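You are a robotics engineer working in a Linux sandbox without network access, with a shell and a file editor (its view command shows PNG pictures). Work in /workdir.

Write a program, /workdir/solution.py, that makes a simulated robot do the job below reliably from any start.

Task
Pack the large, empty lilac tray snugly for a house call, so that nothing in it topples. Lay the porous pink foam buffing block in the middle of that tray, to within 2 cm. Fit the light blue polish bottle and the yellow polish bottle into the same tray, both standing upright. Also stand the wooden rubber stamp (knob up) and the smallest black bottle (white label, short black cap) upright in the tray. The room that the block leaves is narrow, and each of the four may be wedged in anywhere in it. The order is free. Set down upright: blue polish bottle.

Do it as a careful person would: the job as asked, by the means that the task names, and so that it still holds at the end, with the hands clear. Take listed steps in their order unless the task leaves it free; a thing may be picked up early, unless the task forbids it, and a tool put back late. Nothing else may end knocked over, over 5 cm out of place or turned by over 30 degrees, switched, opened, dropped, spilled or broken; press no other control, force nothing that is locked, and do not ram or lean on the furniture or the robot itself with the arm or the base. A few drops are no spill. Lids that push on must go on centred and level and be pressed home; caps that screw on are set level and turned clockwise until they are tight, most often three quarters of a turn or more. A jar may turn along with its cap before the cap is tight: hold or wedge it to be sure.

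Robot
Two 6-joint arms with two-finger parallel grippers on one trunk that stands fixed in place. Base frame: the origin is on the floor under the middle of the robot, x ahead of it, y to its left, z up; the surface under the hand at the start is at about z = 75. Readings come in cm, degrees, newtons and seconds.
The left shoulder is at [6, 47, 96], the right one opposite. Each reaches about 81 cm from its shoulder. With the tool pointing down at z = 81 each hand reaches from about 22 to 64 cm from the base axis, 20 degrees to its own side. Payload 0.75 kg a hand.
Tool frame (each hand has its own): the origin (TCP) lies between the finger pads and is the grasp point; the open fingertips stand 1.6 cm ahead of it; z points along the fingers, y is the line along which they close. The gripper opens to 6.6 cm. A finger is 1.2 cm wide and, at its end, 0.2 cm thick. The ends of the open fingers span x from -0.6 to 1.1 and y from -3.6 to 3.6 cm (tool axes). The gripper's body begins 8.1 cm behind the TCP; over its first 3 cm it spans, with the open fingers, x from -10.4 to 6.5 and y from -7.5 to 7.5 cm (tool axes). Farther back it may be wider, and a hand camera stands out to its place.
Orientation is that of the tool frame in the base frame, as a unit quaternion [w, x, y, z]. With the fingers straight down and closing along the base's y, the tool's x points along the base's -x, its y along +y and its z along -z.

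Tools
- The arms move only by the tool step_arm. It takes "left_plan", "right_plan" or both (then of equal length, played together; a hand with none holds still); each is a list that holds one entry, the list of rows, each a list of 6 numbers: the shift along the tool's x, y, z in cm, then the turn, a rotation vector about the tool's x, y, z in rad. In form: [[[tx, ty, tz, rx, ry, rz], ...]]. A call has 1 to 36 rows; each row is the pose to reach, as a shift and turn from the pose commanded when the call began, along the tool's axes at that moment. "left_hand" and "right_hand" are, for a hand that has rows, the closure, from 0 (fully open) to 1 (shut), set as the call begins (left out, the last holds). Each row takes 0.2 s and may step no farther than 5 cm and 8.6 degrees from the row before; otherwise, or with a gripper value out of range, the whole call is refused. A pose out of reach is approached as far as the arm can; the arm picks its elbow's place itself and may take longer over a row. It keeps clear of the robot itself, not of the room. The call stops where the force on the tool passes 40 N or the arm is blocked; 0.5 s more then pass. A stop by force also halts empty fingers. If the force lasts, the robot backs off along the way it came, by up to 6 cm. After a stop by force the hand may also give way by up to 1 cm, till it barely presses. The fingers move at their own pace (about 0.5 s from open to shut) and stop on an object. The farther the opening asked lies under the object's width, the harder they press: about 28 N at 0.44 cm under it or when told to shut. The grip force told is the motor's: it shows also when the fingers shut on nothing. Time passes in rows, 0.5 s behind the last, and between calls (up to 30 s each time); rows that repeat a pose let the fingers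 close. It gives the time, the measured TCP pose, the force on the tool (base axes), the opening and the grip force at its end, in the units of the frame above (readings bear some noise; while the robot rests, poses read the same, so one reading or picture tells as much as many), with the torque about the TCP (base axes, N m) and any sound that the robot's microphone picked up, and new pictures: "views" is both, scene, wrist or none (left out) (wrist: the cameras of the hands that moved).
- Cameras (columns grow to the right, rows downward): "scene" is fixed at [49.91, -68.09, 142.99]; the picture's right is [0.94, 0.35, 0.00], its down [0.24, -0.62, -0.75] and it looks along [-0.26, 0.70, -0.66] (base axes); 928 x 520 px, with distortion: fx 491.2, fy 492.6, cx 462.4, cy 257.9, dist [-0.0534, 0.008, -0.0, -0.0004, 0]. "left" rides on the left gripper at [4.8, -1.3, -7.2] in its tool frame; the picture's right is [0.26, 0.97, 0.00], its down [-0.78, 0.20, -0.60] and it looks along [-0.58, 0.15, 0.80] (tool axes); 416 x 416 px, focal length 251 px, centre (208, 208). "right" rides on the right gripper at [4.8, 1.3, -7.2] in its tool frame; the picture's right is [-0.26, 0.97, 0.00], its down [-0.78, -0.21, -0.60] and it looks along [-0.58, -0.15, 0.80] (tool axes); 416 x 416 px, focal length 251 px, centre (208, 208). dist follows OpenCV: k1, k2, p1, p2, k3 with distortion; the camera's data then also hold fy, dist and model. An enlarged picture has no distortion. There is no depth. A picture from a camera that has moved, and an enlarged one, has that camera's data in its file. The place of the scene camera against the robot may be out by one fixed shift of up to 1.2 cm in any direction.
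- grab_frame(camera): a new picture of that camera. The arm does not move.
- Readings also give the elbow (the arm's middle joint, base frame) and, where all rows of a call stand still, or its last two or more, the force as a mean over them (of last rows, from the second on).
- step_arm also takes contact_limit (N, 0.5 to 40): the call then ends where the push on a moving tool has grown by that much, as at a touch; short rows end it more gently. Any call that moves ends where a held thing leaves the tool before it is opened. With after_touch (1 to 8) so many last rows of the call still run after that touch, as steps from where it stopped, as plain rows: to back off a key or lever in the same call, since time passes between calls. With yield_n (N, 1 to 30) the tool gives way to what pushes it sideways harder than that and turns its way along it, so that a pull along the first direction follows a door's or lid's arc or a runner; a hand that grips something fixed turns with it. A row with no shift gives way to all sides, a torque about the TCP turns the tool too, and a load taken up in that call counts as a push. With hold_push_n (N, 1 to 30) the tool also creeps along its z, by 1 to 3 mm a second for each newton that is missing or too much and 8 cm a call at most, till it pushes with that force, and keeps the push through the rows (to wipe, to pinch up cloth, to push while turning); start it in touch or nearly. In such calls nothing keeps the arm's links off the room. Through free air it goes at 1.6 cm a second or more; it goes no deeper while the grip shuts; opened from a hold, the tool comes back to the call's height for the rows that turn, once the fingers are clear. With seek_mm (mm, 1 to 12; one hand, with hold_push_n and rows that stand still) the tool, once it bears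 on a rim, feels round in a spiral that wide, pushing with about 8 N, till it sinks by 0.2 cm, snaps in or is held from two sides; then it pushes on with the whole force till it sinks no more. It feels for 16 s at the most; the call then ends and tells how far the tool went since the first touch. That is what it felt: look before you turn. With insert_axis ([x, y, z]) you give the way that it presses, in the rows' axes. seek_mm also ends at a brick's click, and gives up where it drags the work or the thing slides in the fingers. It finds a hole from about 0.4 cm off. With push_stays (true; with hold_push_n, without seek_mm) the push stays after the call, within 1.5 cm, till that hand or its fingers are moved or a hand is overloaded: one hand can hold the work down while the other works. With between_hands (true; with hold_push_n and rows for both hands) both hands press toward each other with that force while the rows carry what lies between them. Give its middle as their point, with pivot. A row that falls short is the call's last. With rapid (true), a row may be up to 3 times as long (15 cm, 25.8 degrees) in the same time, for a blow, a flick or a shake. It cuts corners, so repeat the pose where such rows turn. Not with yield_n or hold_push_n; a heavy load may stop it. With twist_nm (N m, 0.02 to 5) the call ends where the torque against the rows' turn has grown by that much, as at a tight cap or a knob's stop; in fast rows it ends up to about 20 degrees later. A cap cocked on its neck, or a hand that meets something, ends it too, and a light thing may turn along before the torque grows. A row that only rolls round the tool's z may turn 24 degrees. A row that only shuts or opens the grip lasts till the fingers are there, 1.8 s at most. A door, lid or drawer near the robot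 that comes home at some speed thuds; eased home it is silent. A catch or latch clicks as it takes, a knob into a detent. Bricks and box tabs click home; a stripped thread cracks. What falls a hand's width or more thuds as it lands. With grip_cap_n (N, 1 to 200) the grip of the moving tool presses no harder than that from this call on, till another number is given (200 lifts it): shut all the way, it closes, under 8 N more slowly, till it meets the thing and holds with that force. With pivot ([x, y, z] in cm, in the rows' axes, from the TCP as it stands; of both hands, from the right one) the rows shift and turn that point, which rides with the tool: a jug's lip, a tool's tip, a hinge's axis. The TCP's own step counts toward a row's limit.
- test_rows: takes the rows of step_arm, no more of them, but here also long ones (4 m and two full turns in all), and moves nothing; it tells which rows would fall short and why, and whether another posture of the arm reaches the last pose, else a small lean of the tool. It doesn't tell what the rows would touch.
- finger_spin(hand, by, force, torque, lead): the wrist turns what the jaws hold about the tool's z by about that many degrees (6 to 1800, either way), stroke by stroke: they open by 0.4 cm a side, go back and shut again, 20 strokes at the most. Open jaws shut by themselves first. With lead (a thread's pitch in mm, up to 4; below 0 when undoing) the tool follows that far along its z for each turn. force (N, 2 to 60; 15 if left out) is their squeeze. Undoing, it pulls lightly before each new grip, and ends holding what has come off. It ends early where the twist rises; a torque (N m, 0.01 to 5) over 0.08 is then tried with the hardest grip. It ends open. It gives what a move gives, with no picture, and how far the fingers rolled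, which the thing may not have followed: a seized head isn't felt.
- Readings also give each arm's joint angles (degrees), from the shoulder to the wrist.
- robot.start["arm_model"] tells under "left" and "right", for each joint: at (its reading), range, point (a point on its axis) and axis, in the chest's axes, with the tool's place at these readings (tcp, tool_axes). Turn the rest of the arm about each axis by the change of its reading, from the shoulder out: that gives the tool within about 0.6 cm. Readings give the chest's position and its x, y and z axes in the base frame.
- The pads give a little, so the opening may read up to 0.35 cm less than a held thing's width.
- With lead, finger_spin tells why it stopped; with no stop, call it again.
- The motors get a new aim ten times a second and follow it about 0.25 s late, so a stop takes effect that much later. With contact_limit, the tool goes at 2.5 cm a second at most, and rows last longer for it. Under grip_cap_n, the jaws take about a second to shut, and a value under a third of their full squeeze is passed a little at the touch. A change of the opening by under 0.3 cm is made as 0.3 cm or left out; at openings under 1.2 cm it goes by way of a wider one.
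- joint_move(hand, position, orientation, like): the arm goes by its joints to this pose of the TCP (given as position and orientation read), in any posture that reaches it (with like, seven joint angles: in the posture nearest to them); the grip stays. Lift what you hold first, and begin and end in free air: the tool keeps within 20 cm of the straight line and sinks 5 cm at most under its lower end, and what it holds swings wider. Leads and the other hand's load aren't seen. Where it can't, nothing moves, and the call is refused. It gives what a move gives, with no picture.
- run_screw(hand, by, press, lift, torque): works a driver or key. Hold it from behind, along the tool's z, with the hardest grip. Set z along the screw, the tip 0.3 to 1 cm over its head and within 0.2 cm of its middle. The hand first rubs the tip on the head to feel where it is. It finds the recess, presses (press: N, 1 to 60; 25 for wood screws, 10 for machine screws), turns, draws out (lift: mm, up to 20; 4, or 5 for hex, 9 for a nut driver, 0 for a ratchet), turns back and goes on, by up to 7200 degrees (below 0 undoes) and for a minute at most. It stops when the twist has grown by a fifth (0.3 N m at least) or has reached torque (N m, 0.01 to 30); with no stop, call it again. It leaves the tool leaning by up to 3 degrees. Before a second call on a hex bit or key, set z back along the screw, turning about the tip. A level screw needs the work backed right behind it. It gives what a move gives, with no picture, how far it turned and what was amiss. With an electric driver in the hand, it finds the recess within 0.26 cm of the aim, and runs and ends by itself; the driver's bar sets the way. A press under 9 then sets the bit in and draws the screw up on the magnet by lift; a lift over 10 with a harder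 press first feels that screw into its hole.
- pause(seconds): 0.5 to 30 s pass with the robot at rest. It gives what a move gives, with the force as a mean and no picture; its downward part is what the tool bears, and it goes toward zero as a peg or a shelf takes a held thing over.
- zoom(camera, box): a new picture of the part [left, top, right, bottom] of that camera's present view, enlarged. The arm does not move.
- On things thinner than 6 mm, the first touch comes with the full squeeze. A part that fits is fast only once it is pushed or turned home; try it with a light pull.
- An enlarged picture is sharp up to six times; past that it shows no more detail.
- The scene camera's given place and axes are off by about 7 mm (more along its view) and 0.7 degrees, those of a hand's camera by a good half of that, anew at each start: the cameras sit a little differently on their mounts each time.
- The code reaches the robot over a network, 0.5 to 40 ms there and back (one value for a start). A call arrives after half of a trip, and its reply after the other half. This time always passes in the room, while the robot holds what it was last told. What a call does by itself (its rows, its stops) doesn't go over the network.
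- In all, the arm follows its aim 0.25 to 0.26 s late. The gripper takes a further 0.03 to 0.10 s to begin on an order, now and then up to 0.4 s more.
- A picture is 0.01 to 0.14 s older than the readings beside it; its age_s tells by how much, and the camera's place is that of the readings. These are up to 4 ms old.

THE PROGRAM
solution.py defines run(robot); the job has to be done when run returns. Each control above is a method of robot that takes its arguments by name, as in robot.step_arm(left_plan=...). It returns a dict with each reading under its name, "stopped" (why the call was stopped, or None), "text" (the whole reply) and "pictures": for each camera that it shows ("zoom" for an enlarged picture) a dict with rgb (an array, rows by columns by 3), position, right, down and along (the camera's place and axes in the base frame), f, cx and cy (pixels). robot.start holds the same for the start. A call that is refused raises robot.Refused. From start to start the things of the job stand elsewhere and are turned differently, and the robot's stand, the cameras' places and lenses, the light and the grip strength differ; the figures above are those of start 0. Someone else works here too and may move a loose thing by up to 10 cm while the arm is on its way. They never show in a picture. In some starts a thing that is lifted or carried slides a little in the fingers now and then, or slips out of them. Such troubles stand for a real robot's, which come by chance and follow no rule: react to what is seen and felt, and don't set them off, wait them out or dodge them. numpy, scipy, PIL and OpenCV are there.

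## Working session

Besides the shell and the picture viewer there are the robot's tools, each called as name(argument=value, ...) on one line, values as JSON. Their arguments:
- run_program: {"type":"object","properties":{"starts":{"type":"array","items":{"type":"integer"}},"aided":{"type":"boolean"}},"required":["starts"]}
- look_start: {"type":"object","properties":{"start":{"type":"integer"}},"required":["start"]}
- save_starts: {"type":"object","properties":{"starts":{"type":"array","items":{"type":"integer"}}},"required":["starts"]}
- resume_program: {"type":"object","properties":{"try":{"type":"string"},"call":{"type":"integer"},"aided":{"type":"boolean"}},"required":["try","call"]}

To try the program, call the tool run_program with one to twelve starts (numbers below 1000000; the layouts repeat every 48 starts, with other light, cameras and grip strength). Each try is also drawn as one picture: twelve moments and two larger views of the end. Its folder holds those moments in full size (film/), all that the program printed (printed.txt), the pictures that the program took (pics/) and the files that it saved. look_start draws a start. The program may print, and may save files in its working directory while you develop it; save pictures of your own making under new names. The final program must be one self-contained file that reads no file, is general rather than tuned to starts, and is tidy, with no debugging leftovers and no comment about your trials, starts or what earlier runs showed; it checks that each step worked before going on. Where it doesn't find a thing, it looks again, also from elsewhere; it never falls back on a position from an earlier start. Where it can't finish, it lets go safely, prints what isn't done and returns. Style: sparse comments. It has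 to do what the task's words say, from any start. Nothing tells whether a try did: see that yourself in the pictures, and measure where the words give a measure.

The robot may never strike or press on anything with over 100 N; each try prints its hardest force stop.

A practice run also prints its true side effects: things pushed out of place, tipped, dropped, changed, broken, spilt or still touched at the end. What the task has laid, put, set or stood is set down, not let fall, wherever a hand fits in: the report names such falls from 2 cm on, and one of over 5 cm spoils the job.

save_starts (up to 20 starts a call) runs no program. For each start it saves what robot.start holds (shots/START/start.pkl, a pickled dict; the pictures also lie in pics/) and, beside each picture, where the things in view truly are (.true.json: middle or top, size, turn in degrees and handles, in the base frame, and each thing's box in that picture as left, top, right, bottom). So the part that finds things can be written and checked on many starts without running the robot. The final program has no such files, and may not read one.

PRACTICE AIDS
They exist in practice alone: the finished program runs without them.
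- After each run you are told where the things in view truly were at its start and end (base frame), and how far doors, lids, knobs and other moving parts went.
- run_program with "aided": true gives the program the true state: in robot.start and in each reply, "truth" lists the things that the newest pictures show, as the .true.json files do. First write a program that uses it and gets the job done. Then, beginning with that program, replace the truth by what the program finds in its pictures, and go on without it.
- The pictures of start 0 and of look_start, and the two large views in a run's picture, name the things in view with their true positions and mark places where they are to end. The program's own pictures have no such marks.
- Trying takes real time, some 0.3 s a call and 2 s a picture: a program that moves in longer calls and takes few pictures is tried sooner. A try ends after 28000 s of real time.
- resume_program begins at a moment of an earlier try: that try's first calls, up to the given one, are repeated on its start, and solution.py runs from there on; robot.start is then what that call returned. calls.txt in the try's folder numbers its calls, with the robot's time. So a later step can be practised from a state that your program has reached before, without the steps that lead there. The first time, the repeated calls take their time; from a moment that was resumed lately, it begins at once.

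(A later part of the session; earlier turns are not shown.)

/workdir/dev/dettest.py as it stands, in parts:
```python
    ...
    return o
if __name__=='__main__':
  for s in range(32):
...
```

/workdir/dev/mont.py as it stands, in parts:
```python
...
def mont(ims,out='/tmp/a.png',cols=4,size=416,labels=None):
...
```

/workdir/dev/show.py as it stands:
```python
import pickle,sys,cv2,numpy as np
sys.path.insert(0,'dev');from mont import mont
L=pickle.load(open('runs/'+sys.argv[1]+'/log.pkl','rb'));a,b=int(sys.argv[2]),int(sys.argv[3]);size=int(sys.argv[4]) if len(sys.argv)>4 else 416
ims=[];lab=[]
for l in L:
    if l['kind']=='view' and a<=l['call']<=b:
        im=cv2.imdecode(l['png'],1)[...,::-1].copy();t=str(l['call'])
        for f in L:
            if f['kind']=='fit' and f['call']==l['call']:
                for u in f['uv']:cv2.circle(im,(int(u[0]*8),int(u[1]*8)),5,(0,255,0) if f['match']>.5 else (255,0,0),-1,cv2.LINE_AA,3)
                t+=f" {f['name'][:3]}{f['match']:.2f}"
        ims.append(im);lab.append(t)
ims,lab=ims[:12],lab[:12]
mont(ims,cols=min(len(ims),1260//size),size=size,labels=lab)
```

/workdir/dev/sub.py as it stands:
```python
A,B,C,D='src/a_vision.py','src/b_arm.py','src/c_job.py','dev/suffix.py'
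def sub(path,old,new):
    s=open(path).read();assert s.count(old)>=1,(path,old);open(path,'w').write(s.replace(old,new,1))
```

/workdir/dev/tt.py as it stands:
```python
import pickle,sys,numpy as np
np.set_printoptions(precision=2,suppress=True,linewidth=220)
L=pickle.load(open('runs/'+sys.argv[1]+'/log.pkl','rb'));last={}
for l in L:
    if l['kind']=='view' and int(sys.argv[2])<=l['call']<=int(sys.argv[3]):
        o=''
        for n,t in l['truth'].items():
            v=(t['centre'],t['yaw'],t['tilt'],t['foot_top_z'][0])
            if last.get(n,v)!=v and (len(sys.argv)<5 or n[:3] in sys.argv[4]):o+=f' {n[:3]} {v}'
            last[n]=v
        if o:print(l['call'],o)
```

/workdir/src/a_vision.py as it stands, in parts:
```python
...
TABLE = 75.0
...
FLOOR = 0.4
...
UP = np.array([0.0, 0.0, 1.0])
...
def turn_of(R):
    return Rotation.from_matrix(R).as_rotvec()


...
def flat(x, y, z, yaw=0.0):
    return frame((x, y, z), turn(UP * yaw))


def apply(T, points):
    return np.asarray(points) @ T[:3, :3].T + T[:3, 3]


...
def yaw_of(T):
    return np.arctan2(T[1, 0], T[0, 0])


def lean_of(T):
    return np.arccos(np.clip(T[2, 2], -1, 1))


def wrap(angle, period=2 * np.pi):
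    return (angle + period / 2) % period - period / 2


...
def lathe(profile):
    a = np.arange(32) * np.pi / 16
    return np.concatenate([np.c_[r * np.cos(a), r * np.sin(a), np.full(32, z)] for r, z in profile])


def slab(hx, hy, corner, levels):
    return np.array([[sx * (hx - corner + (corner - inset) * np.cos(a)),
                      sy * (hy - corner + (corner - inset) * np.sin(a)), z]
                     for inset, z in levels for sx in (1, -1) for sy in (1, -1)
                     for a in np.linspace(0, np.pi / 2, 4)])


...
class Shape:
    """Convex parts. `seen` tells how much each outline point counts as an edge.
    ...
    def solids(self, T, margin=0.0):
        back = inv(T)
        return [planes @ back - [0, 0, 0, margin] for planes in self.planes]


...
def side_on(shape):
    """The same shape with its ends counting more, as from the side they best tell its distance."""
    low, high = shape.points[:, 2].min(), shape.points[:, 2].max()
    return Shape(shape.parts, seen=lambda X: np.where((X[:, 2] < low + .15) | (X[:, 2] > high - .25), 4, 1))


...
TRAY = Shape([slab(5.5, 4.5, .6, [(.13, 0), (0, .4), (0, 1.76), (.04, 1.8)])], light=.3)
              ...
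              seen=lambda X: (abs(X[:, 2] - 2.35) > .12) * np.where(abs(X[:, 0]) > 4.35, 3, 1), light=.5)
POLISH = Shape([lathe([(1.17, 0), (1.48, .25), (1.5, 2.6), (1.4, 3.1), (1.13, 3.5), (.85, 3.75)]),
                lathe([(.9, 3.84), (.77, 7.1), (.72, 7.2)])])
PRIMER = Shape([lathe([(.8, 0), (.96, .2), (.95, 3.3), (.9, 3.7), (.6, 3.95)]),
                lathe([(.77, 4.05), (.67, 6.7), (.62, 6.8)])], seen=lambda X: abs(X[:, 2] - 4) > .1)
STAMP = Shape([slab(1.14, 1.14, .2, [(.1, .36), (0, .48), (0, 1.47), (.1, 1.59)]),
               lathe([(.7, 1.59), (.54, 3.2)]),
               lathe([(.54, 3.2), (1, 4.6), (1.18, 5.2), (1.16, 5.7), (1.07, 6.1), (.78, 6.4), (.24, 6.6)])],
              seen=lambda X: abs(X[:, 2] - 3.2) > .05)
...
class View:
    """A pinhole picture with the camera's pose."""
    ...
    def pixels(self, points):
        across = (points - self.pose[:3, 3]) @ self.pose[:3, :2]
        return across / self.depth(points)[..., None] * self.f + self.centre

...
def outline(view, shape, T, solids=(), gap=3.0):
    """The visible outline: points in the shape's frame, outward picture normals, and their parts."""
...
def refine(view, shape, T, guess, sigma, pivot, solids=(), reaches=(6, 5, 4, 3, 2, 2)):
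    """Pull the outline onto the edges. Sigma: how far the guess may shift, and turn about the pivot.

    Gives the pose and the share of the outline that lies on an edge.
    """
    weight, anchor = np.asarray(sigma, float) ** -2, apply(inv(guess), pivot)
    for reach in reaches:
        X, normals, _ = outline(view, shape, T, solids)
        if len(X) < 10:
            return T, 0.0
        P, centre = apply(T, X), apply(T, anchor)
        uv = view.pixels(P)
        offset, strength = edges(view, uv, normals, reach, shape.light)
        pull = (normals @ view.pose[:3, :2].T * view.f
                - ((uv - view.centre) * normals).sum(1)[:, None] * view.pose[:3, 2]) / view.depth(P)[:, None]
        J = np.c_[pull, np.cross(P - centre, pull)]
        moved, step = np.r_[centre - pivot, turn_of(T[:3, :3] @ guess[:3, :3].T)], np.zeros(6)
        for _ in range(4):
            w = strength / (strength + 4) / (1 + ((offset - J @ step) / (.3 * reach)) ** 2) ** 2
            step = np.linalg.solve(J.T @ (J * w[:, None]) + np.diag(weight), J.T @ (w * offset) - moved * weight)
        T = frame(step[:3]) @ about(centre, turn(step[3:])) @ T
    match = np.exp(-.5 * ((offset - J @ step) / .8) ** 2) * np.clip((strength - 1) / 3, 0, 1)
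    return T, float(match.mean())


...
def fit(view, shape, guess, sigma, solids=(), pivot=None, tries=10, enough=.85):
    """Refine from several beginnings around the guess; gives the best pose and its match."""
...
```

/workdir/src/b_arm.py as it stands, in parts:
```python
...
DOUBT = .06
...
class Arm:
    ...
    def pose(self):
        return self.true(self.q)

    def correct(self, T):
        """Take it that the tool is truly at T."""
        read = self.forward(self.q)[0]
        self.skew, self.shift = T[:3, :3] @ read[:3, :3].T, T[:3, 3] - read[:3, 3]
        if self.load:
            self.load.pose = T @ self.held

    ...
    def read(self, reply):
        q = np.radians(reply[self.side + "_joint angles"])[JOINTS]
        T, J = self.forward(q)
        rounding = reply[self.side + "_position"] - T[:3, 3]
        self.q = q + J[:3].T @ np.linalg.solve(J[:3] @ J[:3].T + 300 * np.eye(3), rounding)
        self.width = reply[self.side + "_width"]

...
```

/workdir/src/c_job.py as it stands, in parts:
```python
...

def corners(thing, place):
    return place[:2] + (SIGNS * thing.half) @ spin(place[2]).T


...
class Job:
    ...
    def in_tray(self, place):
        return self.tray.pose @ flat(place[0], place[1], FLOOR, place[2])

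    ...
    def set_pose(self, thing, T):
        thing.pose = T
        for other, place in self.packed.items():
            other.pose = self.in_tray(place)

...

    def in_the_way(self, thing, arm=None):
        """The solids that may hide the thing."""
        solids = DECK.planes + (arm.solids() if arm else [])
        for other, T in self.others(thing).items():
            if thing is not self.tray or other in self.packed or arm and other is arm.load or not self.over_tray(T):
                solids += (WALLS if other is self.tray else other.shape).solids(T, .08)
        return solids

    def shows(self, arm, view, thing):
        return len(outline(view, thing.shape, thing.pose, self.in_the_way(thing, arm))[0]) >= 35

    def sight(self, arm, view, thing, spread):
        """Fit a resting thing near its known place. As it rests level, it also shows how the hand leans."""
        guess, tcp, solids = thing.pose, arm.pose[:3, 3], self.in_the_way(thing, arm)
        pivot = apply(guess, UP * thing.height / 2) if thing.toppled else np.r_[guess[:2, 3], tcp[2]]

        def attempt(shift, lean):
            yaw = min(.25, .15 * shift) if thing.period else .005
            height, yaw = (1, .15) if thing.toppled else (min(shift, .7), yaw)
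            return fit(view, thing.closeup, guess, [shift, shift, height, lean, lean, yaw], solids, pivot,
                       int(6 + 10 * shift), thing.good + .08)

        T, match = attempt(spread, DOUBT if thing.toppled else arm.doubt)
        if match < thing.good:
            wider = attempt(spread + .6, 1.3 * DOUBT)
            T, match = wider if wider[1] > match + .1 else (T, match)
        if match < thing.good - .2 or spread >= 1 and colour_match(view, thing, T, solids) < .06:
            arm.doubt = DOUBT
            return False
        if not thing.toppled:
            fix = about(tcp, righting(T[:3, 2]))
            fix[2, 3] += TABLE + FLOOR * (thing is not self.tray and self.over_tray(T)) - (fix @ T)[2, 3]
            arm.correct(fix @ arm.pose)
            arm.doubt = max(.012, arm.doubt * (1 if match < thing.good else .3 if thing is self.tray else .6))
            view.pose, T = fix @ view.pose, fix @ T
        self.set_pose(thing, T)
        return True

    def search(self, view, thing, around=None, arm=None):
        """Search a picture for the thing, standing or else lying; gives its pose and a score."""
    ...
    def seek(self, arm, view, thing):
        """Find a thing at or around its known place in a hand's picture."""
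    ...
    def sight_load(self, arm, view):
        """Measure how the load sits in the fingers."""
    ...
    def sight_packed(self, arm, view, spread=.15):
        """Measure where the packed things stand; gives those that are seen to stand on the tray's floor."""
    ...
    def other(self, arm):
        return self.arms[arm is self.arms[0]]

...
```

```bash
cd /workdir; python dev/show.py 017_start110044 17 52 250; sed -n '15,34p' runs/017_start110044/trace.txt | cut -c1-140;  python dev/tt.py 017_start110044 14 52 buf,tra | cut -c1-170 | head
```

```text
[ 13    27s] PLAN buffing block right at [34.73 -6.64 75.  ] tilt 22 reach/roll [45.69 -1.08] spot None there [50.14  0.46]
[ 14    32s]   move l [ 28.    39.94 104.01] miss [-0.17  0.16  0.26] w 6.59
[ 15    36s]   move r [28.92 -6.67 87.5 ] miss [-0.19  0.08 -0.75] w 6.59
[ 16    36s]    fit sight buffing block m=0.95 n=123 d [ 0.45 -3.2  -0.24] rot [-2.8  1.3 -1. ]
[ 16    36s] PLAN buffing block right at [35.46 -9.25 75.  ] tilt 22 reach/roll [43.88 -1.05] spot None there [50.14  0.46]
[ 17    38s]   move r [29.64 -9.17 87.5 ] miss [-0.18  0.07  0.01] w 6.59
[ 18    38s]    fit sight buffing block m=0.97 n=132 d [-0.12  0.08 -0.02] rot [-0.3  0.3  0.1]
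[ 18    38s]    fit sight yellow bottle m=0.73 n=31 d [ 0.41 -2.76  0.39] rot [-1.   0.2  0. ]
[ 18    38s]    fit sight yellow bottle m=0.91 n=33 d [-0.04 -2.55  0.38] rot [-1.6  0.3 -0. ]
[ 18    38s] PLAN buffing block right at [35.4  -9.11 75.  ] tilt 22 reach/roll [43.96 -1.05] spot None there [50.14  0.46]
[ 19    40s]   move r [29.59 -9.05 87.5 ] miss [ 0.11 -0.02 -0.08] w 6.59
[ 20    40s]    fit sight buffing block m=0.96 n=134 d [-0.03  0.27 -0.11] rot [ 0.2 -0.1  0. ]
[ 22    43s]   move r [35.54 -8.88 87.5 ] miss [ 0.01 -0.1   0.09] w 4.72
[ 23    45s]   move r [35.54 -8.88 80.1 ] miss [0.07 0.19 0.07] w 4.72
[ 24    45s]    fit sight buffing block m=0.99 n=177 d [-0.18  0.    0.17] rot [ 0.4  0.6 -0.3]
[ 25    47s]   move r [35.41 -8.92 77.47] miss [ 0.05 -0.05  0.01] w 4.72
[ 26    47s]    fit sight buffing block m=0.97 n=319 d [ 0.11 -0.07 -0.03] rot [ 0. -0. -0.]
[ 28    50s]    fit sight_load buffing block m=0.98 n=297 d [-0.08  0.   -0.09] rot [ 0.  -0.4 -0.2]
[ 29    53s]   move r [35.35 -9.   84.5 ] miss [-0.12 -0.06 -0.23] w 2.12
[ 30    53s]    fit sight_load buffing block m=0.95 n=296 d [ 0.02 -0.01  0.02] rot [0.  0.2 0. ]
30  buf ([34.3, -7.7, 85.7], 0.0, 1, 84.3)
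32  buf ([30.9, 0.7, 86.5], 85.0, 1, 85.2)
34  buf ([31.0, 4.4, 85.8], 87.0, 4, 84.2)
36  buf ([31.1, 4.2, 81.1], 88.0, 5, 79.5)
38  buf ([31.3, 4.2, 79.6], 88.0, 4, 78.1)
40  buf ([31.4, 4.0, 79.5], 86.0, 2, 78.2)
42  buf ([31.3, 4.2, 79.6], 86.0, 2, 78.3)
44  buf ([31.3, 4.2, 78.7], 86.0, 2, 77.4)
46  buf ([31.3, 4.3, 77.5], 86.0, 8, 75.6) tra ([30.2, 3.5, 75.9], 74.0, 0, 75.0)
48  buf ([31.4, 4.4, 77.4], 86.0, 9, 75.4) tra ([30.3, 3.6, 75.9], 74.0, 0, 75.0)
```

View /tmp/a.png

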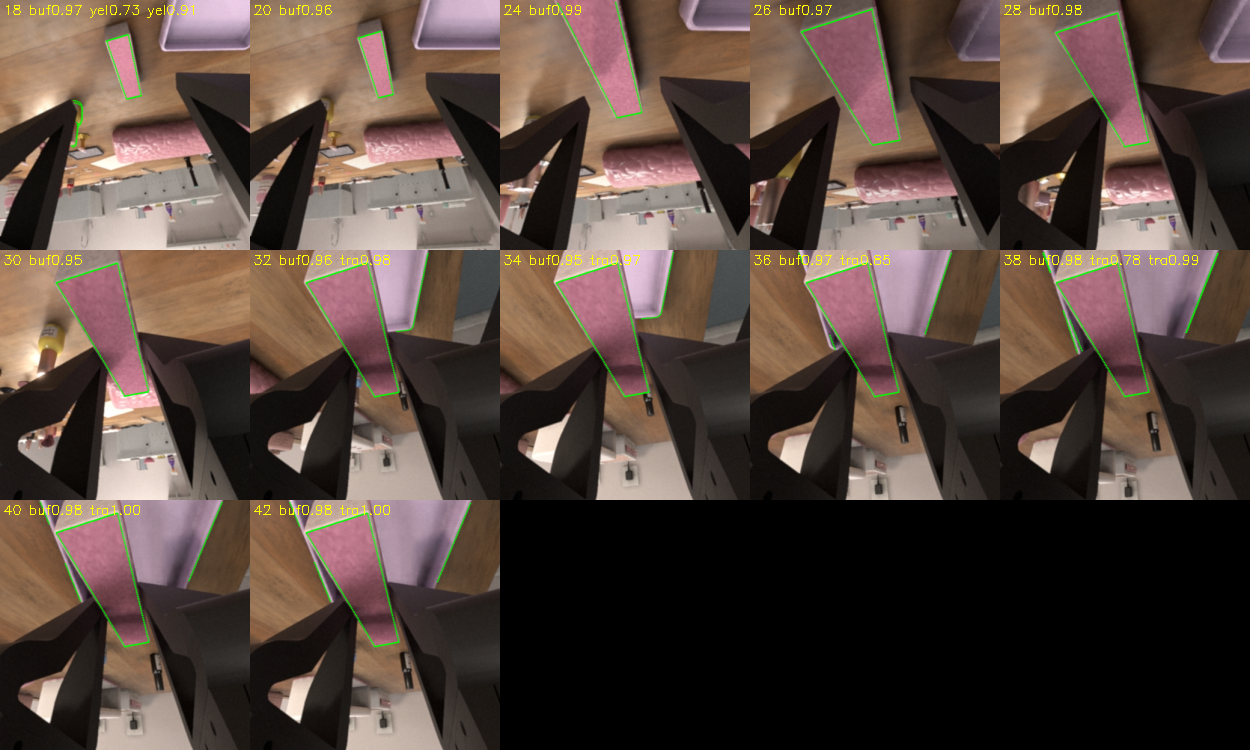

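```bash
cd /workdir; python dev/show.py 017_start110044 245 263 315; sed -n '/^\[244/,/^\[250/p' runs/017_start110044/trace.txt | cut -c1-140;  python dev/tt.py 017_start110044 240 264 bla,tra | cut -c1-170 | head -12
```

```text
[244   365s]   move l [34.94  7.67 84.9 ] miss [ 0.02  0.26 -0.62] w 1.51
[245   365s]    fit sight_load black bottle m=0.71 n=90 d [-0.01  0.01  0.02] rot [-0.1 -0.1 -0. ]
[245   365s]    fit sight_load black bottle m=0.71 n=90 d [-0.01  0.01  0.04] rot [-0.1  0.1 -0. ]
[245   365s]    fit sight tray m=0.80 n=102 d [-1.35  1.23 -0.45] rot [ 5.2  3.6 -1.5]
[245   365s]    fit sight tray m=0.76 n=105 d [-1.24  1.13 -0.09] rot [ 0.4  2.9 -0.3]
[245   365s]    fit sight_packed buffing block m=0.77 n=131 d [ 0.19  0.56 -0.  ] rot [-0.1  0.   0.3]
[245   365s]    fit sight_packed blue bottle m=0.37 n=62 d [-0.09  0.23 -0.  ] rot [-0. -0.  0.]
[245   365s]    fit sight_packed stamp m=0.75 n=69 d [ 0.13  1.01 -0.01] rot [-0.1 -0.   1. ]
[245   365s]    room 0.27
[246   368s]   move l [34.35  5.3  84.5 ] miss [0.26 0.11 0.07] w 1.51
[247   368s]    fit sight_load black bottle m=0.73 n=91 d [ 0.01 -0.03 -0.03] rot [ 0.2 -0.1 -0. ]
[247   368s]    fit sight tray m=0.93 n=83 d [ 0.2   0.31 -0.03] rot [ 0.6 -0.7  0.4]
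[247   368s]    fit sight_packed buffing block m=0.77 n=147 d [0.03 0.05 0.  ] rot [-0.   0.  -0.2]
[247   368s]    fit sight_packed blue bottle m=0.43 n=77 d [ 0.03  0.39 -0.  ] rot [-0. -0.  0.]
[247   368s]    fit sight_packed yellow bottle m=0.42 n=53 d [ 0.07  0.17 -0.  ] rot [-0. -0.  0.]
[247   368s]    fit sight_packed stamp m=0.89 n=47 d [ 0.08  0.31 -0.  ] rot [-0.   0.  -0.3]
[247   368s]    room 0.26
[248   370s]   move l [34.35  5.48 79.9 ] miss [-0.01 -0.1  -0.01] w 1.51
[249   370s]    fit sight_load black bottle m=0.76 n=91 d [ 0.02  0.01 -0.03] rot [-0.1 -0.1  0. ]
[249   370s]    fit sight tray m=0.71 n=66 d [ 0.06  0.39 -0.28] rot [ 0.7 -0.2  0.3]
[249   370s]    fit sight tray m=0.80 n=66 d [0.12 0.86 0.01] rot [-0.1  0.1  0.5]
[249   370s]    fit sight_packed buffing block m=0.80 n=132 d [-0.07  0.1   0.  ] rot [-0.   0.  -0.7]
[249   370s]    fit sight_packed blue bottle m=0.45 n=99 d [ 0.03  0.35 -0.  ] rot [-0. -0.  0.]
[249   370s]    fit sight_packed stamp m=0.85 n=66 d [ 0.    0.22 -0.  ] rot [-0.  -0.  -0.5]
[249   370s]    room 0.27
[250   372s]   move l [34.33  5.74 79.9 ] miss [ 0.06  0.04 -0.05] w 1.51
243  bla ([32.1, 27.0, 87.3], -90.0, 3, 84.8)
245  bla ([35.0, 7.0, 86.8], -162.0, 3, 84.3)
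247  bla ([34.3, 4.8, 86.7], -163.0, 7, 84.1)
249  bla ([34.1, 4.8, 82.0], -163.0, 7, 79.5)
251  bla ([34.1, 5.2, 81.7], -163.0, 9, 79.1)
253  bla ([34.0, 5.1, 80.3], -163.0, 9, 77.7)
255  bla ([34.2, 5.5, 80.1], -163.0, 10, 77.5)
257  bla ([34.2, 5.5, 79.1], -163.0, 10, 76.5)
259  bla ([34.1, 5.8, 79.0], -163.0, 10, 76.4)
261  bla ([34.2, 5.7, 77.9], -163.0, 10, 75.3)
263  bla ([34.3, 5.5, 77.9], -163.0, 11, 75.3)
```

View /tmp/a.png

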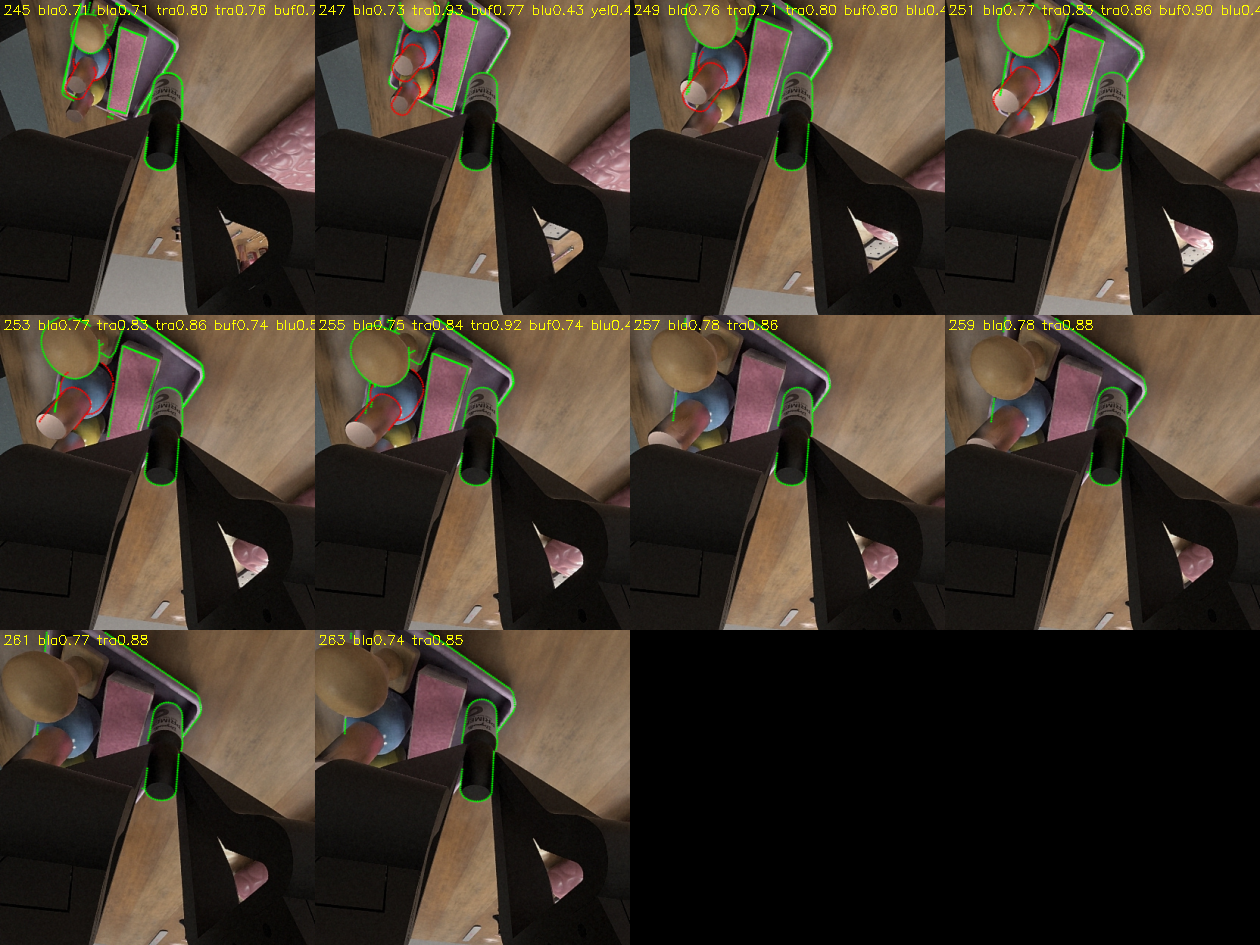

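```bash
cd /workdir; cat > dev/prof.py <<'E'
import pickle,sys,glob,cv2,numpy as np
exec(''.join(open(f'src/{n}.py').read() for n in('a_vision','b_arm')))
np.set_printoptions(precision=2,suppress=True,linewidth=220)
k=sys.argv[1];names={'pol':('blu','yel'),'bla':('bla',),'sta':('sta',)}[k]
up,side=[],[]
for d in sorted(glob.glob('runs/01[5-7]*')):
    L=pickle.load(open(d+'/log.pkl','rb'));V={l['call']:l for l in L if l['kind']=='view'};B={}
    for f in L:
        if f['kind']=='fit' and f['name'][:3] in names and f['by'] in('sight','sight_load') and f['match']>.6 and len(f['uv'])>90:
            if f['match']>B.get((f['call'],f['name']),dict(match=0))['match']:B[f['call'],f['name']]=f
    for f in B.values():
        ax=f['T'][:3,2];ray=apply(f['T'],UP*3.5)-f['pose'][:3,3];ray/=norm(ray)
        (side if abs(ax@ray)<.45 else up).append((V[f['call']],f))
rng=np.random.default_rng(0);print(len(up),len(side))
S=[up[i] for i in rng.permutation(len(up))[:45]]+[side[i] for i in rng.permutation(len(side))[:20]]
def make(p):
    if k=='pol':return Shape([lathe([(p[0],0),(p[1],p[2]),(p[3],2.6),(p[4],3.1),(p[5],3.5),(p[6],3.75)]),lathe([(p[7],p[8]),(p[9],7.1),(p[10],7.2)])])
    if k=='bla':return Shape([lathe([(p[0],0),(p[1],p[2]),(p[3],3.3),(p[4],3.7),(p[5],3.95)]),lathe([(p[6],p[7]),(p[8],6.7),(p[9],6.8)])],seen=lambda X:abs(X[:,2]-4)>.1)
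    return Shape([slab(p[0],p[0],p[1],[(.1,p[2]),(0,p[2]+.12),(0,p[3]-.12),(.1,p[3])]),lathe([(p[4],p[3]),(p[5],3.2)]),lathe([(p[5],3.2),(p[6],4.6),(p[7],5.2),(p[8],5.7),(p[9],6.1),(p[10],6.4),(p[11],6.6)])],seen=lambda X:abs(X[:,2]-3.2)>.05)
p=np.array({'pol':[1.17,1.48,.25,1.5,1.4,1.13,.85,.9,3.84,.77,.72],'bla':[.8,.96,.2,.95,.9,.6,.77,4.05,.67,.62],'sta':[1.14,.2,.36,1.59,.7,.54,1,1.18,1.16,1.07,.78,.24]}[k])
W=[]
for l,f in S:
    v=View(dict(rgb=cv2.imdecode(l['png'],1)[...,::-1].copy(),f=l['f'],cx=l['centre'][0]+.5,cy=l['centre'][1]+.5),f['pose'])
    sh=make(p);sg=np.array([.4,.4,.8,.03,.03,.05 if k=='sta' else .003]);T=f['T']
    if len(W)>=45:T=fit(v,side_on(sh),T,[.4,.4,1,.03,.03,.03],f['solids'],None,25,1)[0]
    W.append([v,T,f['solids'],sg])
def score(p,keep=False):
    sh=make(p);m=[]
    for w in W:
        T,a=refine(w[0],sh,w[1],w[1],w[3],w[1][:3,3],w[2],(2,2));m.append(a)
        if keep:w[1]=T
    if keep:print(p,np.mean(m[:45]).round(3),np.mean(m[45:]).round(3),flush=True)
    return np.mean(m)
best=score(p,True);best=score(p)
for step in(.05,.03,.03,.015):
    for i in range(len(p)):
        for s in(step,-step):
            q=p.copy();q[i]+=s;a=score(q)
            if a>best+.0005:p,best=q,a;break
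    score(p,True);best=score(p)
E
export OMP_NUM_THREADS=1 OPENBLAS_NUM_THREADS=1; (python dev/prof.py pol > /tmp/p1 2>&1; python dev/prof.py bla > /tmp/p2 2>&1) & python dev/prof.py sta > /tmp/p3 2>&1; wait; cat /tmp/p1 /tmp/p2 /tmp/p3
```

```text
434 19
[1.17 1.48 0.25 1.5  1.4  1.13 0.85 0.9  3.84 0.77 0.72] 0.842 0.822
[1.12 1.48 0.25 1.5  1.4  1.13 0.8  0.9  3.84 0.77 0.67] 0.842 0.84
[1.12 1.48 0.25 1.5  1.4  1.13 0.8  0.9  3.84 0.77 0.67] 0.843 0.84
[1.12 1.48 0.25 1.5  1.4  1.13 0.8  0.9  3.84 0.77 0.67] 0.843 0.841
[1.12 1.48 0.25 1.51 1.41 1.14 0.8  0.9  3.82 0.77 0.68] 0.85 0.844
156 17
[0.8  0.96 0.2  0.95 0.9  0.6  0.77 4.05 0.67 0.62] 0.789 0.738
[0.85 0.96 0.2  0.95 0.85 0.6  0.77 4.05 0.67 0.57] 0.798 0.764
[0.85 0.96 0.2  0.95 0.88 0.57 0.74 4.05 0.67 0.6 ] 0.8 0.791
[0.85 0.96 0.2  0.95 0.88 0.57 0.74 4.05 0.67 0.6 ] 0.8 0.793
[0.85 0.96 0.2  0.93 0.86 0.57 0.76 4.05 0.67 0.6 ] 0.806 0.8
199 9
[1.14 0.2  0.36 1.59 0.7  0.54 1.   1.18 1.16 1.07 0.78 0.24] 0.723 0.832
[1.14 0.25 0.36 1.59 0.7  0.54 1.   1.18 1.16 1.12 0.83 0.29] 0.734 0.845
[1.14 0.25 0.36 1.62 0.7  0.54 1.   1.18 1.16 1.12 0.83 0.32] 0.738 0.844
[1.14 0.25 0.36 1.62 0.7  0.54 1.   1.18 1.16 1.12 0.83 0.32] 0.737 0.846
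[1.14 0.25 0.36 1.62 0.7  0.54 1.   1.18 1.16 1.12 0.83 0.32] 0.737 0.846
```

```bash
cd /workdir; python - <<'E'
exec(open('dev/sub.py').read())
sub(A,'''POLISH = Shape([lathe([(1.17, 0), (1.48, .25), (1.5, 2.6), (1.4, 3.1), (1.13, 3.5), (.85, 3.75)]),
                lathe([(.9, 3.84), (.77, 7.1), (.72, 7.2)])])''','''POLISH = Shape([lathe([(1.12, 0), (1.48, .25), (1.5, 2.6), (1.41, 3.1), (1.14, 3.5), (.8, 3.75)]),
                lathe([(.9, 3.82), (.77, 7.1), (.68, 7.2)])])''')
sub(A,'''[(.8, 0), (.96, .2), (.95, 3.3), (.9, 3.7), (.6, 3.95)]''','''[(.85, 0), (.96, .2), (.94, 3.3), (.87, 3.7), (.57, 3.95)]''')
sub(A,'''[(.77, 4.05), (.67, 6.7), (.62, 6.8)]''','''[(.76, 4.05), (.67, 6.7), (.6, 6.8)]''')
sub(A,'''slab(1.14, 1.14, .2, [(.1, .36), (0, .48), (0, 1.47), (.1, 1.59)]),
               lathe([(.7, 1.59),''','''slab(1.14, 1.14, .25, [(.1, .36), (0, .48), (0, 1.49), (.1, 1.61)]),
               lathe([(.7, 1.61),''')
sub(A,'(1.07, 6.1), (.78, 6.4), (.24, 6.6)','(1.12, 6.1), (.83, 6.4), (.32, 6.6)')
E
cat > dev/replay.py <<'E'
"""replay set_in_tray views with the present estimator: replay.py batches [worst] ; env PATCH = python text"""
import pickle,sys,glob,re,os,cv2,numpy as np
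from multiprocessing import Pool
src=''.join(open(f'src/{n}.py').read() for n in('a_vision','b_arm','c_job'))
for a,b in eval(os.environ.get('SUB','[]')):
    assert a in src,a;src=src.replace(a,b)
exec(src);cv2.setNumThreads(1)
np.set_printoptions(precision=2,suppress=True,linewidth=220)
H={'buf':1.25,'blu':2.4,'yel':2.4,'sta':3.3,'bla':2.45}
def one(d):
    n=int(d.split('start')[1])%48
    class R:start=pickle.load(open(f'shots/{n if n<32 else 0}/start.pkl','rb'))
    L=pickle.load(open(d+'/log.pkl','rb'));F={};V={};S={}
    for l in L:
        if l['kind']=='fit':F.setdefault(l['call'],[]).append(l)
        if l['kind']=='view':V[l['call']]=l
        if l['kind']=='step':S[l['call']]=l['r']
    packed={};out=[];job=Job(R);TH={t.name:t for t in job.items}
    for line in open(d+'/trace.txt'):
        if ' DONE ' in line:packed={}
        m=re.search(r'packed (\w+ ?\w*) \[(.*?)\]',line)
        if m and 'slot' in line:packed[m[1].strip()]=np.array(m[2].split(),float)
        m=re.match(r'\[ *(\d+).*PLAN (.*) (left|right) at.*None spot None',line)
        if not m:continue
        c,thing,arm=int(m[1]),TH[m[2]],job.arms[m[3]=='right'];first=True
        for c in [k for k in sorted(V) if k>c]:
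            fl=[f for f in F.get(c,[]) if f['by']=='sight_load'];ft=[f for f in F.get(c,[]) if f['by']=='sight' and f['name']=='tray']
            if not fl or first and not ft:break
            l=V[c];q0=arm.q;arm.read(S[max(k for k in S if k<c)])
            if first:
                for t in job.items:t.pose=None
                job.packed={TH[k]:v.copy() for k,v in packed.items() if TH[k] is not thing}
                arm.mount,arm.held,arm.load,arm.doubt=fl[0]['pose'],fl[0]['guess'],thing,ft[0]['sigma'][3]
                arm.correct(l['pose']@inv(arm.mount));job.set_pose(job.tray,ft[0]['guess'])
            else:arm.doubt=min(DOUBT,arm.doubt+.03*abs(arm.q-q0).max())
            thing.pose=arm.pose@arm.held
            view=View(dict(rgb=cv2.imdecode(l['png'],1)[...,::-1].copy(),f=l['f'],cx=l['centre'][0]+.5,cy=l['centre'][1]+.5),arm.pose@arm.mount)
            tt,tl=l['truth'].get('tray'),l['truth'].get(thing.name);h=H[thing.name[:3]];z=tl['centre'][2]-h-TABLE
            job.sight_load(arm,view);ok=True
            if z>8:ok=job.sight(arm,view,job.tray,.5) or job.seek(arm,view,job.tray)
            elif job.shows(arm,view,job.tray):ok=job.sight(arm,view,job.tray,.25)
            if z>2.3:job.sight_packed(arm,view)
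            first=False;rel=inv(job.tray.pose)@thing.pose
            Tt=flat(*tt['centre'][:2],TABLE,np.radians(tt['yaw']))
            if abs(wrap(yaw_of(Tt)-yaw_of(job.tray.pose)))>2:Tt=Tt@flat(0,0,0,np.pi)
            e=apply(rel,UP*h)-apply(inv(Tt),tl['centre'])
            if tt['tilt']>0 or z<1.3:break
            pe=[norm(job.packed[t][:2]-apply(inv(Tt),l['truth'][t.name]['centre'])[:2]) for t in job.packed]
            if z<3.9 or not ok:out.append((d[5:],c,thing.name[:3],ok,norm(e[:2]),abs(e[2]),abs(np.degrees(lean_of(rel))-tl['tilt']),max(pe,default=0)))
        arm.load=None
    return out
if __name__=='__main__':
    ds=sorted(sum([glob.glob('runs/'+a+'*') for a in sys.argv[1].split(',')],[]))
    R=sum(Pool(2).map(one,ds,1),[]);X=np.array([r[4:] for r in R])
    print(len(R),'unseen',sum(not r[3] for r in R),'xy z lean packed: rms',np.sqrt((X**2).mean(0)),'p90',np.percentile(X,90,axis=0),'max',X.max(0))
    seen=set()
    for r in sorted(R,key=lambda r:-max(r[4],r[5]*.7,r[6]/10,9*(not r[3]))):
        if (r[0],r[2]) not in seen and len(seen)<int(sys.argv[2]):seen.add((r[0],r[2]));print('  ',*r[:4],np.array(r[4:]))
E
export OMP_NUM_THREADS=1 OPENBLAS_NUM_THREADS=1; time python dev/replay.py 017,016,015,013_start11,013_start9 8
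```

```text
217 unseen 0 xy z lean packed: rms [0.26 0.3  1.54 0.13] p90 [0.31 0.34 1.95 0.18] max [1.19 1.95 7.89 0.5 ]
   017_start110044 255 bla True [1.03 1.95 7.58 0.5 ]
   017_start110044 42 buf True [1.19 0.13 0.96 0.  ]
   017_start110044 221 sta True [0.41 0.38 5.19 0.11]
   017_start120029 65 blu True [0.44 0.48 0.94 0.23]
   013_start11 102 yel True [0.43 0.29 1.56 0.3 ]
   016_start120025 217 bla True [0.38 0.47 0.24 0.1 ]
   017_start430008 196 bla True [0.36 0.39 0.53 0.24]
   015_start20 191 bla True [0.09 0.46 0.03 0.11]
real	0m57.278s
user	1m51.016s
sys	0m2.266s
```

```bash
cd /workdir; python - <<'E'
exec(open('dev/sub.py').read())
sub(A,'''    weight, anchor = np.asarray(sigma, float) ** -2, apply''','''    weight, anchor = 1 * np.asarray(sigma, float) ** -2, apply''')
sub(C,'''            return fit(view, thing.closeup, guess, [shift, shift, height, lean, lean, yaw], solids, pivot,
                       int(6 + 10 * shift), thing.good + .08)
''','''            sigma, tries = [shift, shift, height, lean, lean, yaw], int(6 + 10 * shift)
            if thing is not self.tray or not self.packed:
                return fit(view, thing.closeup, guess, sigma, solids, pivot, tries, thing.good + .08)
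            T = fit(view, self.whole(), guess, sigma, outside, pivot, tries, .78)[0]
            inside = sum((other.shape.solids(T @ on_floor(place), .08) for other, place in self.packed.items()), [])
            return refine(view, TRAY, T, T, [.1, .1, .05, .003, .003, .02], pivot, outside + inside, (4, 3, 2, 2))
''')
sub(C,'''        pivot = apply(guess, UP * thing.height / 2) if''','''        outside = self.in_the_way(thing, arm, self.packed)
        pivot = apply(guess, UP * thing.height / 2) if''')
sub(C,'''    def in_the_way(self, thing, arm=None):''','''    def whole(self):
        """The tray with what is packed, which hides much of its rim but shows its lean all the better."""
        return Shape(TRAY.parts + [apply(on_floor(place), part) for thing, place in self.packed.items()
                                   for part in thing.from_above.parts], light=.5)

    def in_the_way(self, thing, arm=None, without=()):''')
sub(C,'''            if thing is not self.tray or other in self.packed or''','''            if other in without:
                continue
            if thing is not self.tray or other in self.packed or''')
sub(C,'''        return self.tray.pose @ flat(place[0], place[1], FLOOR, place[2])''','''        return self.tray.pose @ on_floor(place)''')
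sub(C,'''def corners(thing, place):''','''def on_floor(place):
    return flat(place[0], place[1], FLOOR, place[2])


def corners(thing, place):''')
E
export OMP_NUM_THREADS=1 OPENBLAS_NUM_THREADS=1; B=017,016,015,013_start11,013_start9; python dev/replay.py $B 5;  SUB='[("weight, anchor = 1 *","weight, anchor = 6 *")]' python dev/replay.py $B 5;  SUB='[("weight, anchor = 1 *","weight, anchor = 6 *"),("is not self.tray or not self.packed","is not None")]' python dev/replay.py $B 5; SUB='[("weight, anchor = 1 *","weight, anchor = 20 *")]' python dev/replay.py $B 5
```

```text
217 unseen 0 xy z lean packed: rms [0.23 0.19 1.39 0.1 ] p90 [0.26 0.29 2.03 0.14] max [1.19 0.6  7.22 0.27]
   017_start110044 42 buf True [1.19 0.13 0.96 0.  ]
   015_start23 99 yel True [0.38 0.6  7.22 0.22]
   017_start120029 84 blu True [0.57 0.07 4.38 0.27]
   017_start110044 221 sta True [0.4  0.38 5.05 0.11]
   016_start120025 217 bla True [0.38 0.47 0.21 0.1 ]
218 unseen 1 xy z lean packed: rms [0.23 0.15 1.19 0.11] p90 [0.26 0.24 1.84 0.14] max [1.22 0.49 5.13 0.36]
   017_start120029 80 blu False [0.6  0.43 2.36 0.29]
   017_start110044 42 buf True [1.22 0.04 1.67 0.  ]
   016_start110040 89 blu True [0.74 0.43 0.34 0.12]
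   016_start110040 155 sta True [0.09 0.06 5.13 0.14]
   015_start21 36 buf True [0.38 0.24 2.65 0.  ]
218 unseen 1 xy z lean packed: rms [0.31 0.21 1.7  0.13] p90 [0.44 0.31 1.83 0.18] max [1.22 1.32 8.68 0.36]
   016_start140043 97 yel False [1.13 0.01 3.71 0.14]
   017_start110044 42 buf True [1.22 0.04 1.67 0.  ]
   017_start130010 210 sta True [1.2  0.27 0.09 0.1 ]
   013_start11 169 bla True [1.   1.2  2.24 0.25]
   017_start110044 257 bla True [0.57 0.54 8.68 0.23]
219 unseen 3 xy z lean packed: rms [0.24 0.14 1.49 0.12] p90 [0.26 0.23 1.97 0.15] max [1.25 0.49 7.35 0.45]
   017_start120029 80 blu False [0.22 0.16 0.56 0.45]
   017_start110044 64 buf True [1.25 0.01 1.24 0.  ]
   015_start19 220 sta True [0.32 0.07 7.35 0.11]
   017_start110044 178 yel True [0.73 0.05 1.01 0.19]
   016_start110040 155 sta True [0.11 0.04 6.58 0.14]
```

```bash
cd /workdir; python - <<'E'
exec(open('dev/sub.py').read())
sub('dev/replay.py',"            if tt['tilt']>0 or","""            if SHOW and SHOW[0]<=c<=SHOW[1]:
                im=view.rgb.copy()
                for t in(job.tray,thing,*job.packed):
                    for u in view.pixels(apply(t.pose,outline(view,t.closeup,t.pose,job.in_the_way(t,arm))[0])):cv2.circle(im,(int(u[0]*8),int(u[1]*8)),4,(0,255,0),-1,cv2.LINE_AA,3)
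                IM.append(im);print(c,'z',round(z,1),'e',e,'lean',np.degrees(lean_of(rel)).round(1),tl['tilt'],'skew',np.degrees(turn_of(arm.skew)),'held',arm.held[:3,2],round(arm.doubt,3))
            if tt['tilt']>0 or""")
sub('dev/replay.py',"def one(d):","SHOW=eval(os.environ.get('SHOW','()'));IM=[]\ndef one(d):")
sub('dev/replay.py',"    R=sum(","""    if SHOW:
        one(ds[0]);sys.path.insert(0,'dev');from mont import mont;mont(IM[:6],cols=3,size=416,labels=['']*6);sys.exit()
    R=sum(""")
E
export OMP_NUM_THREADS=1;  SHOW=80,100 python dev/replay.py 015_start23 5; cp /tmp/a.png /tmp/b.png; SHOW=200,225 python dev/replay.py 017_start110044 5
```

```text
91 z 9.8 e [-0.    0.03  0.04] lean 1.6 1 skew [ 0.26  3.8  -0.04] held [-0.54  0.02 -0.84] 0.012
93 z 9.7 e [-0.43  0.51 -0.47] lean 1.9 1 skew [ 0.37  0.31 -0.03] held [-0.54  0.02 -0.84] 0.012
95 z 4.9 e [-0.17  0.52 -0.4 ] lean 4.5 1 skew [-1.56 -0.9  -0.03] held [-0.54  0.02 -0.84] 0.012
97 z 3.4 e [-0.06  0.47 -0.56] lean 6.1 0 skew [-2.48 -1.76 -0.03] held [-0.54  0.02 -0.84] 0.012
99 z 2.1 e [ 0.    0.38 -0.6 ] lean 7.2 0 skew [-3.06 -2.45 -0.04] held [-0.54  0.02 -0.84] 0.012
205 z 9.8 e [ 0.22 -0.09 -0.38] lean 2.1 3 skew [ 3.03 -1.96 -0.11] held [-0.37  0.   -0.93] 0.016
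207 z 9.6 e [ 0.39  0.06 -0.37] lean 1.4 2 skew [ 1.86 -2.62 -0.07] held [-0.37  0.   -0.93] 0.012
209 z 5.1 e [ 0.1  -0.13 -0.18] lean 0.5 2 skew [ 3.11 -1.57 -0.11] held [-0.39  0.   -0.92] 0.012
211 z 3.5 e [ 0.13 -0.12 -0.19] lean 0.7 2 skew [ 3.13 -1.63 -0.11] held [-0.39  0.   -0.92] 0.012
213 z 2.4 e [ 0.14 -0.14 -0.24] lean 1.3 2 skew [ 3.04 -1.67 -0.11] held [-0.38  0.03 -0.92] 0.012
215 z 2.0 e [ 0.16 -0.19 -0.21] lean 0.4 1 skew [ 2.85 -1.81 -0.1 ] held [-0.39  0.04 -0.92] 0.012
217 z 2.5 e [ 0.32 -0.12 -0.42] lean 3.6 2 skew [ 2.78 -1.87 -0.1 ] held [-0.44  0.04 -0.9 ] 0.012
219 z 2.3 e [ 0.45 -0.16 -0.33] lean 0.1 5 skew [ 2.77 -1.82 -0.1 ] held [-0.44  0.04 -0.9 ] 0.012
221 z 1.6 e [ 0.38 -0.14 -0.38] lean 0.9 6 skew [ 2.74 -1.81 -0.1 ] held [-0.44  0.04 -0.9 ] 0.012
223 z 0.6 e [ 0.4  -0.12 -0.37] lean 1.8 6 skew [ 2.91 -1.97 -0.1 ] held [-0.43  0.04 -0.9 ] 0.012
```

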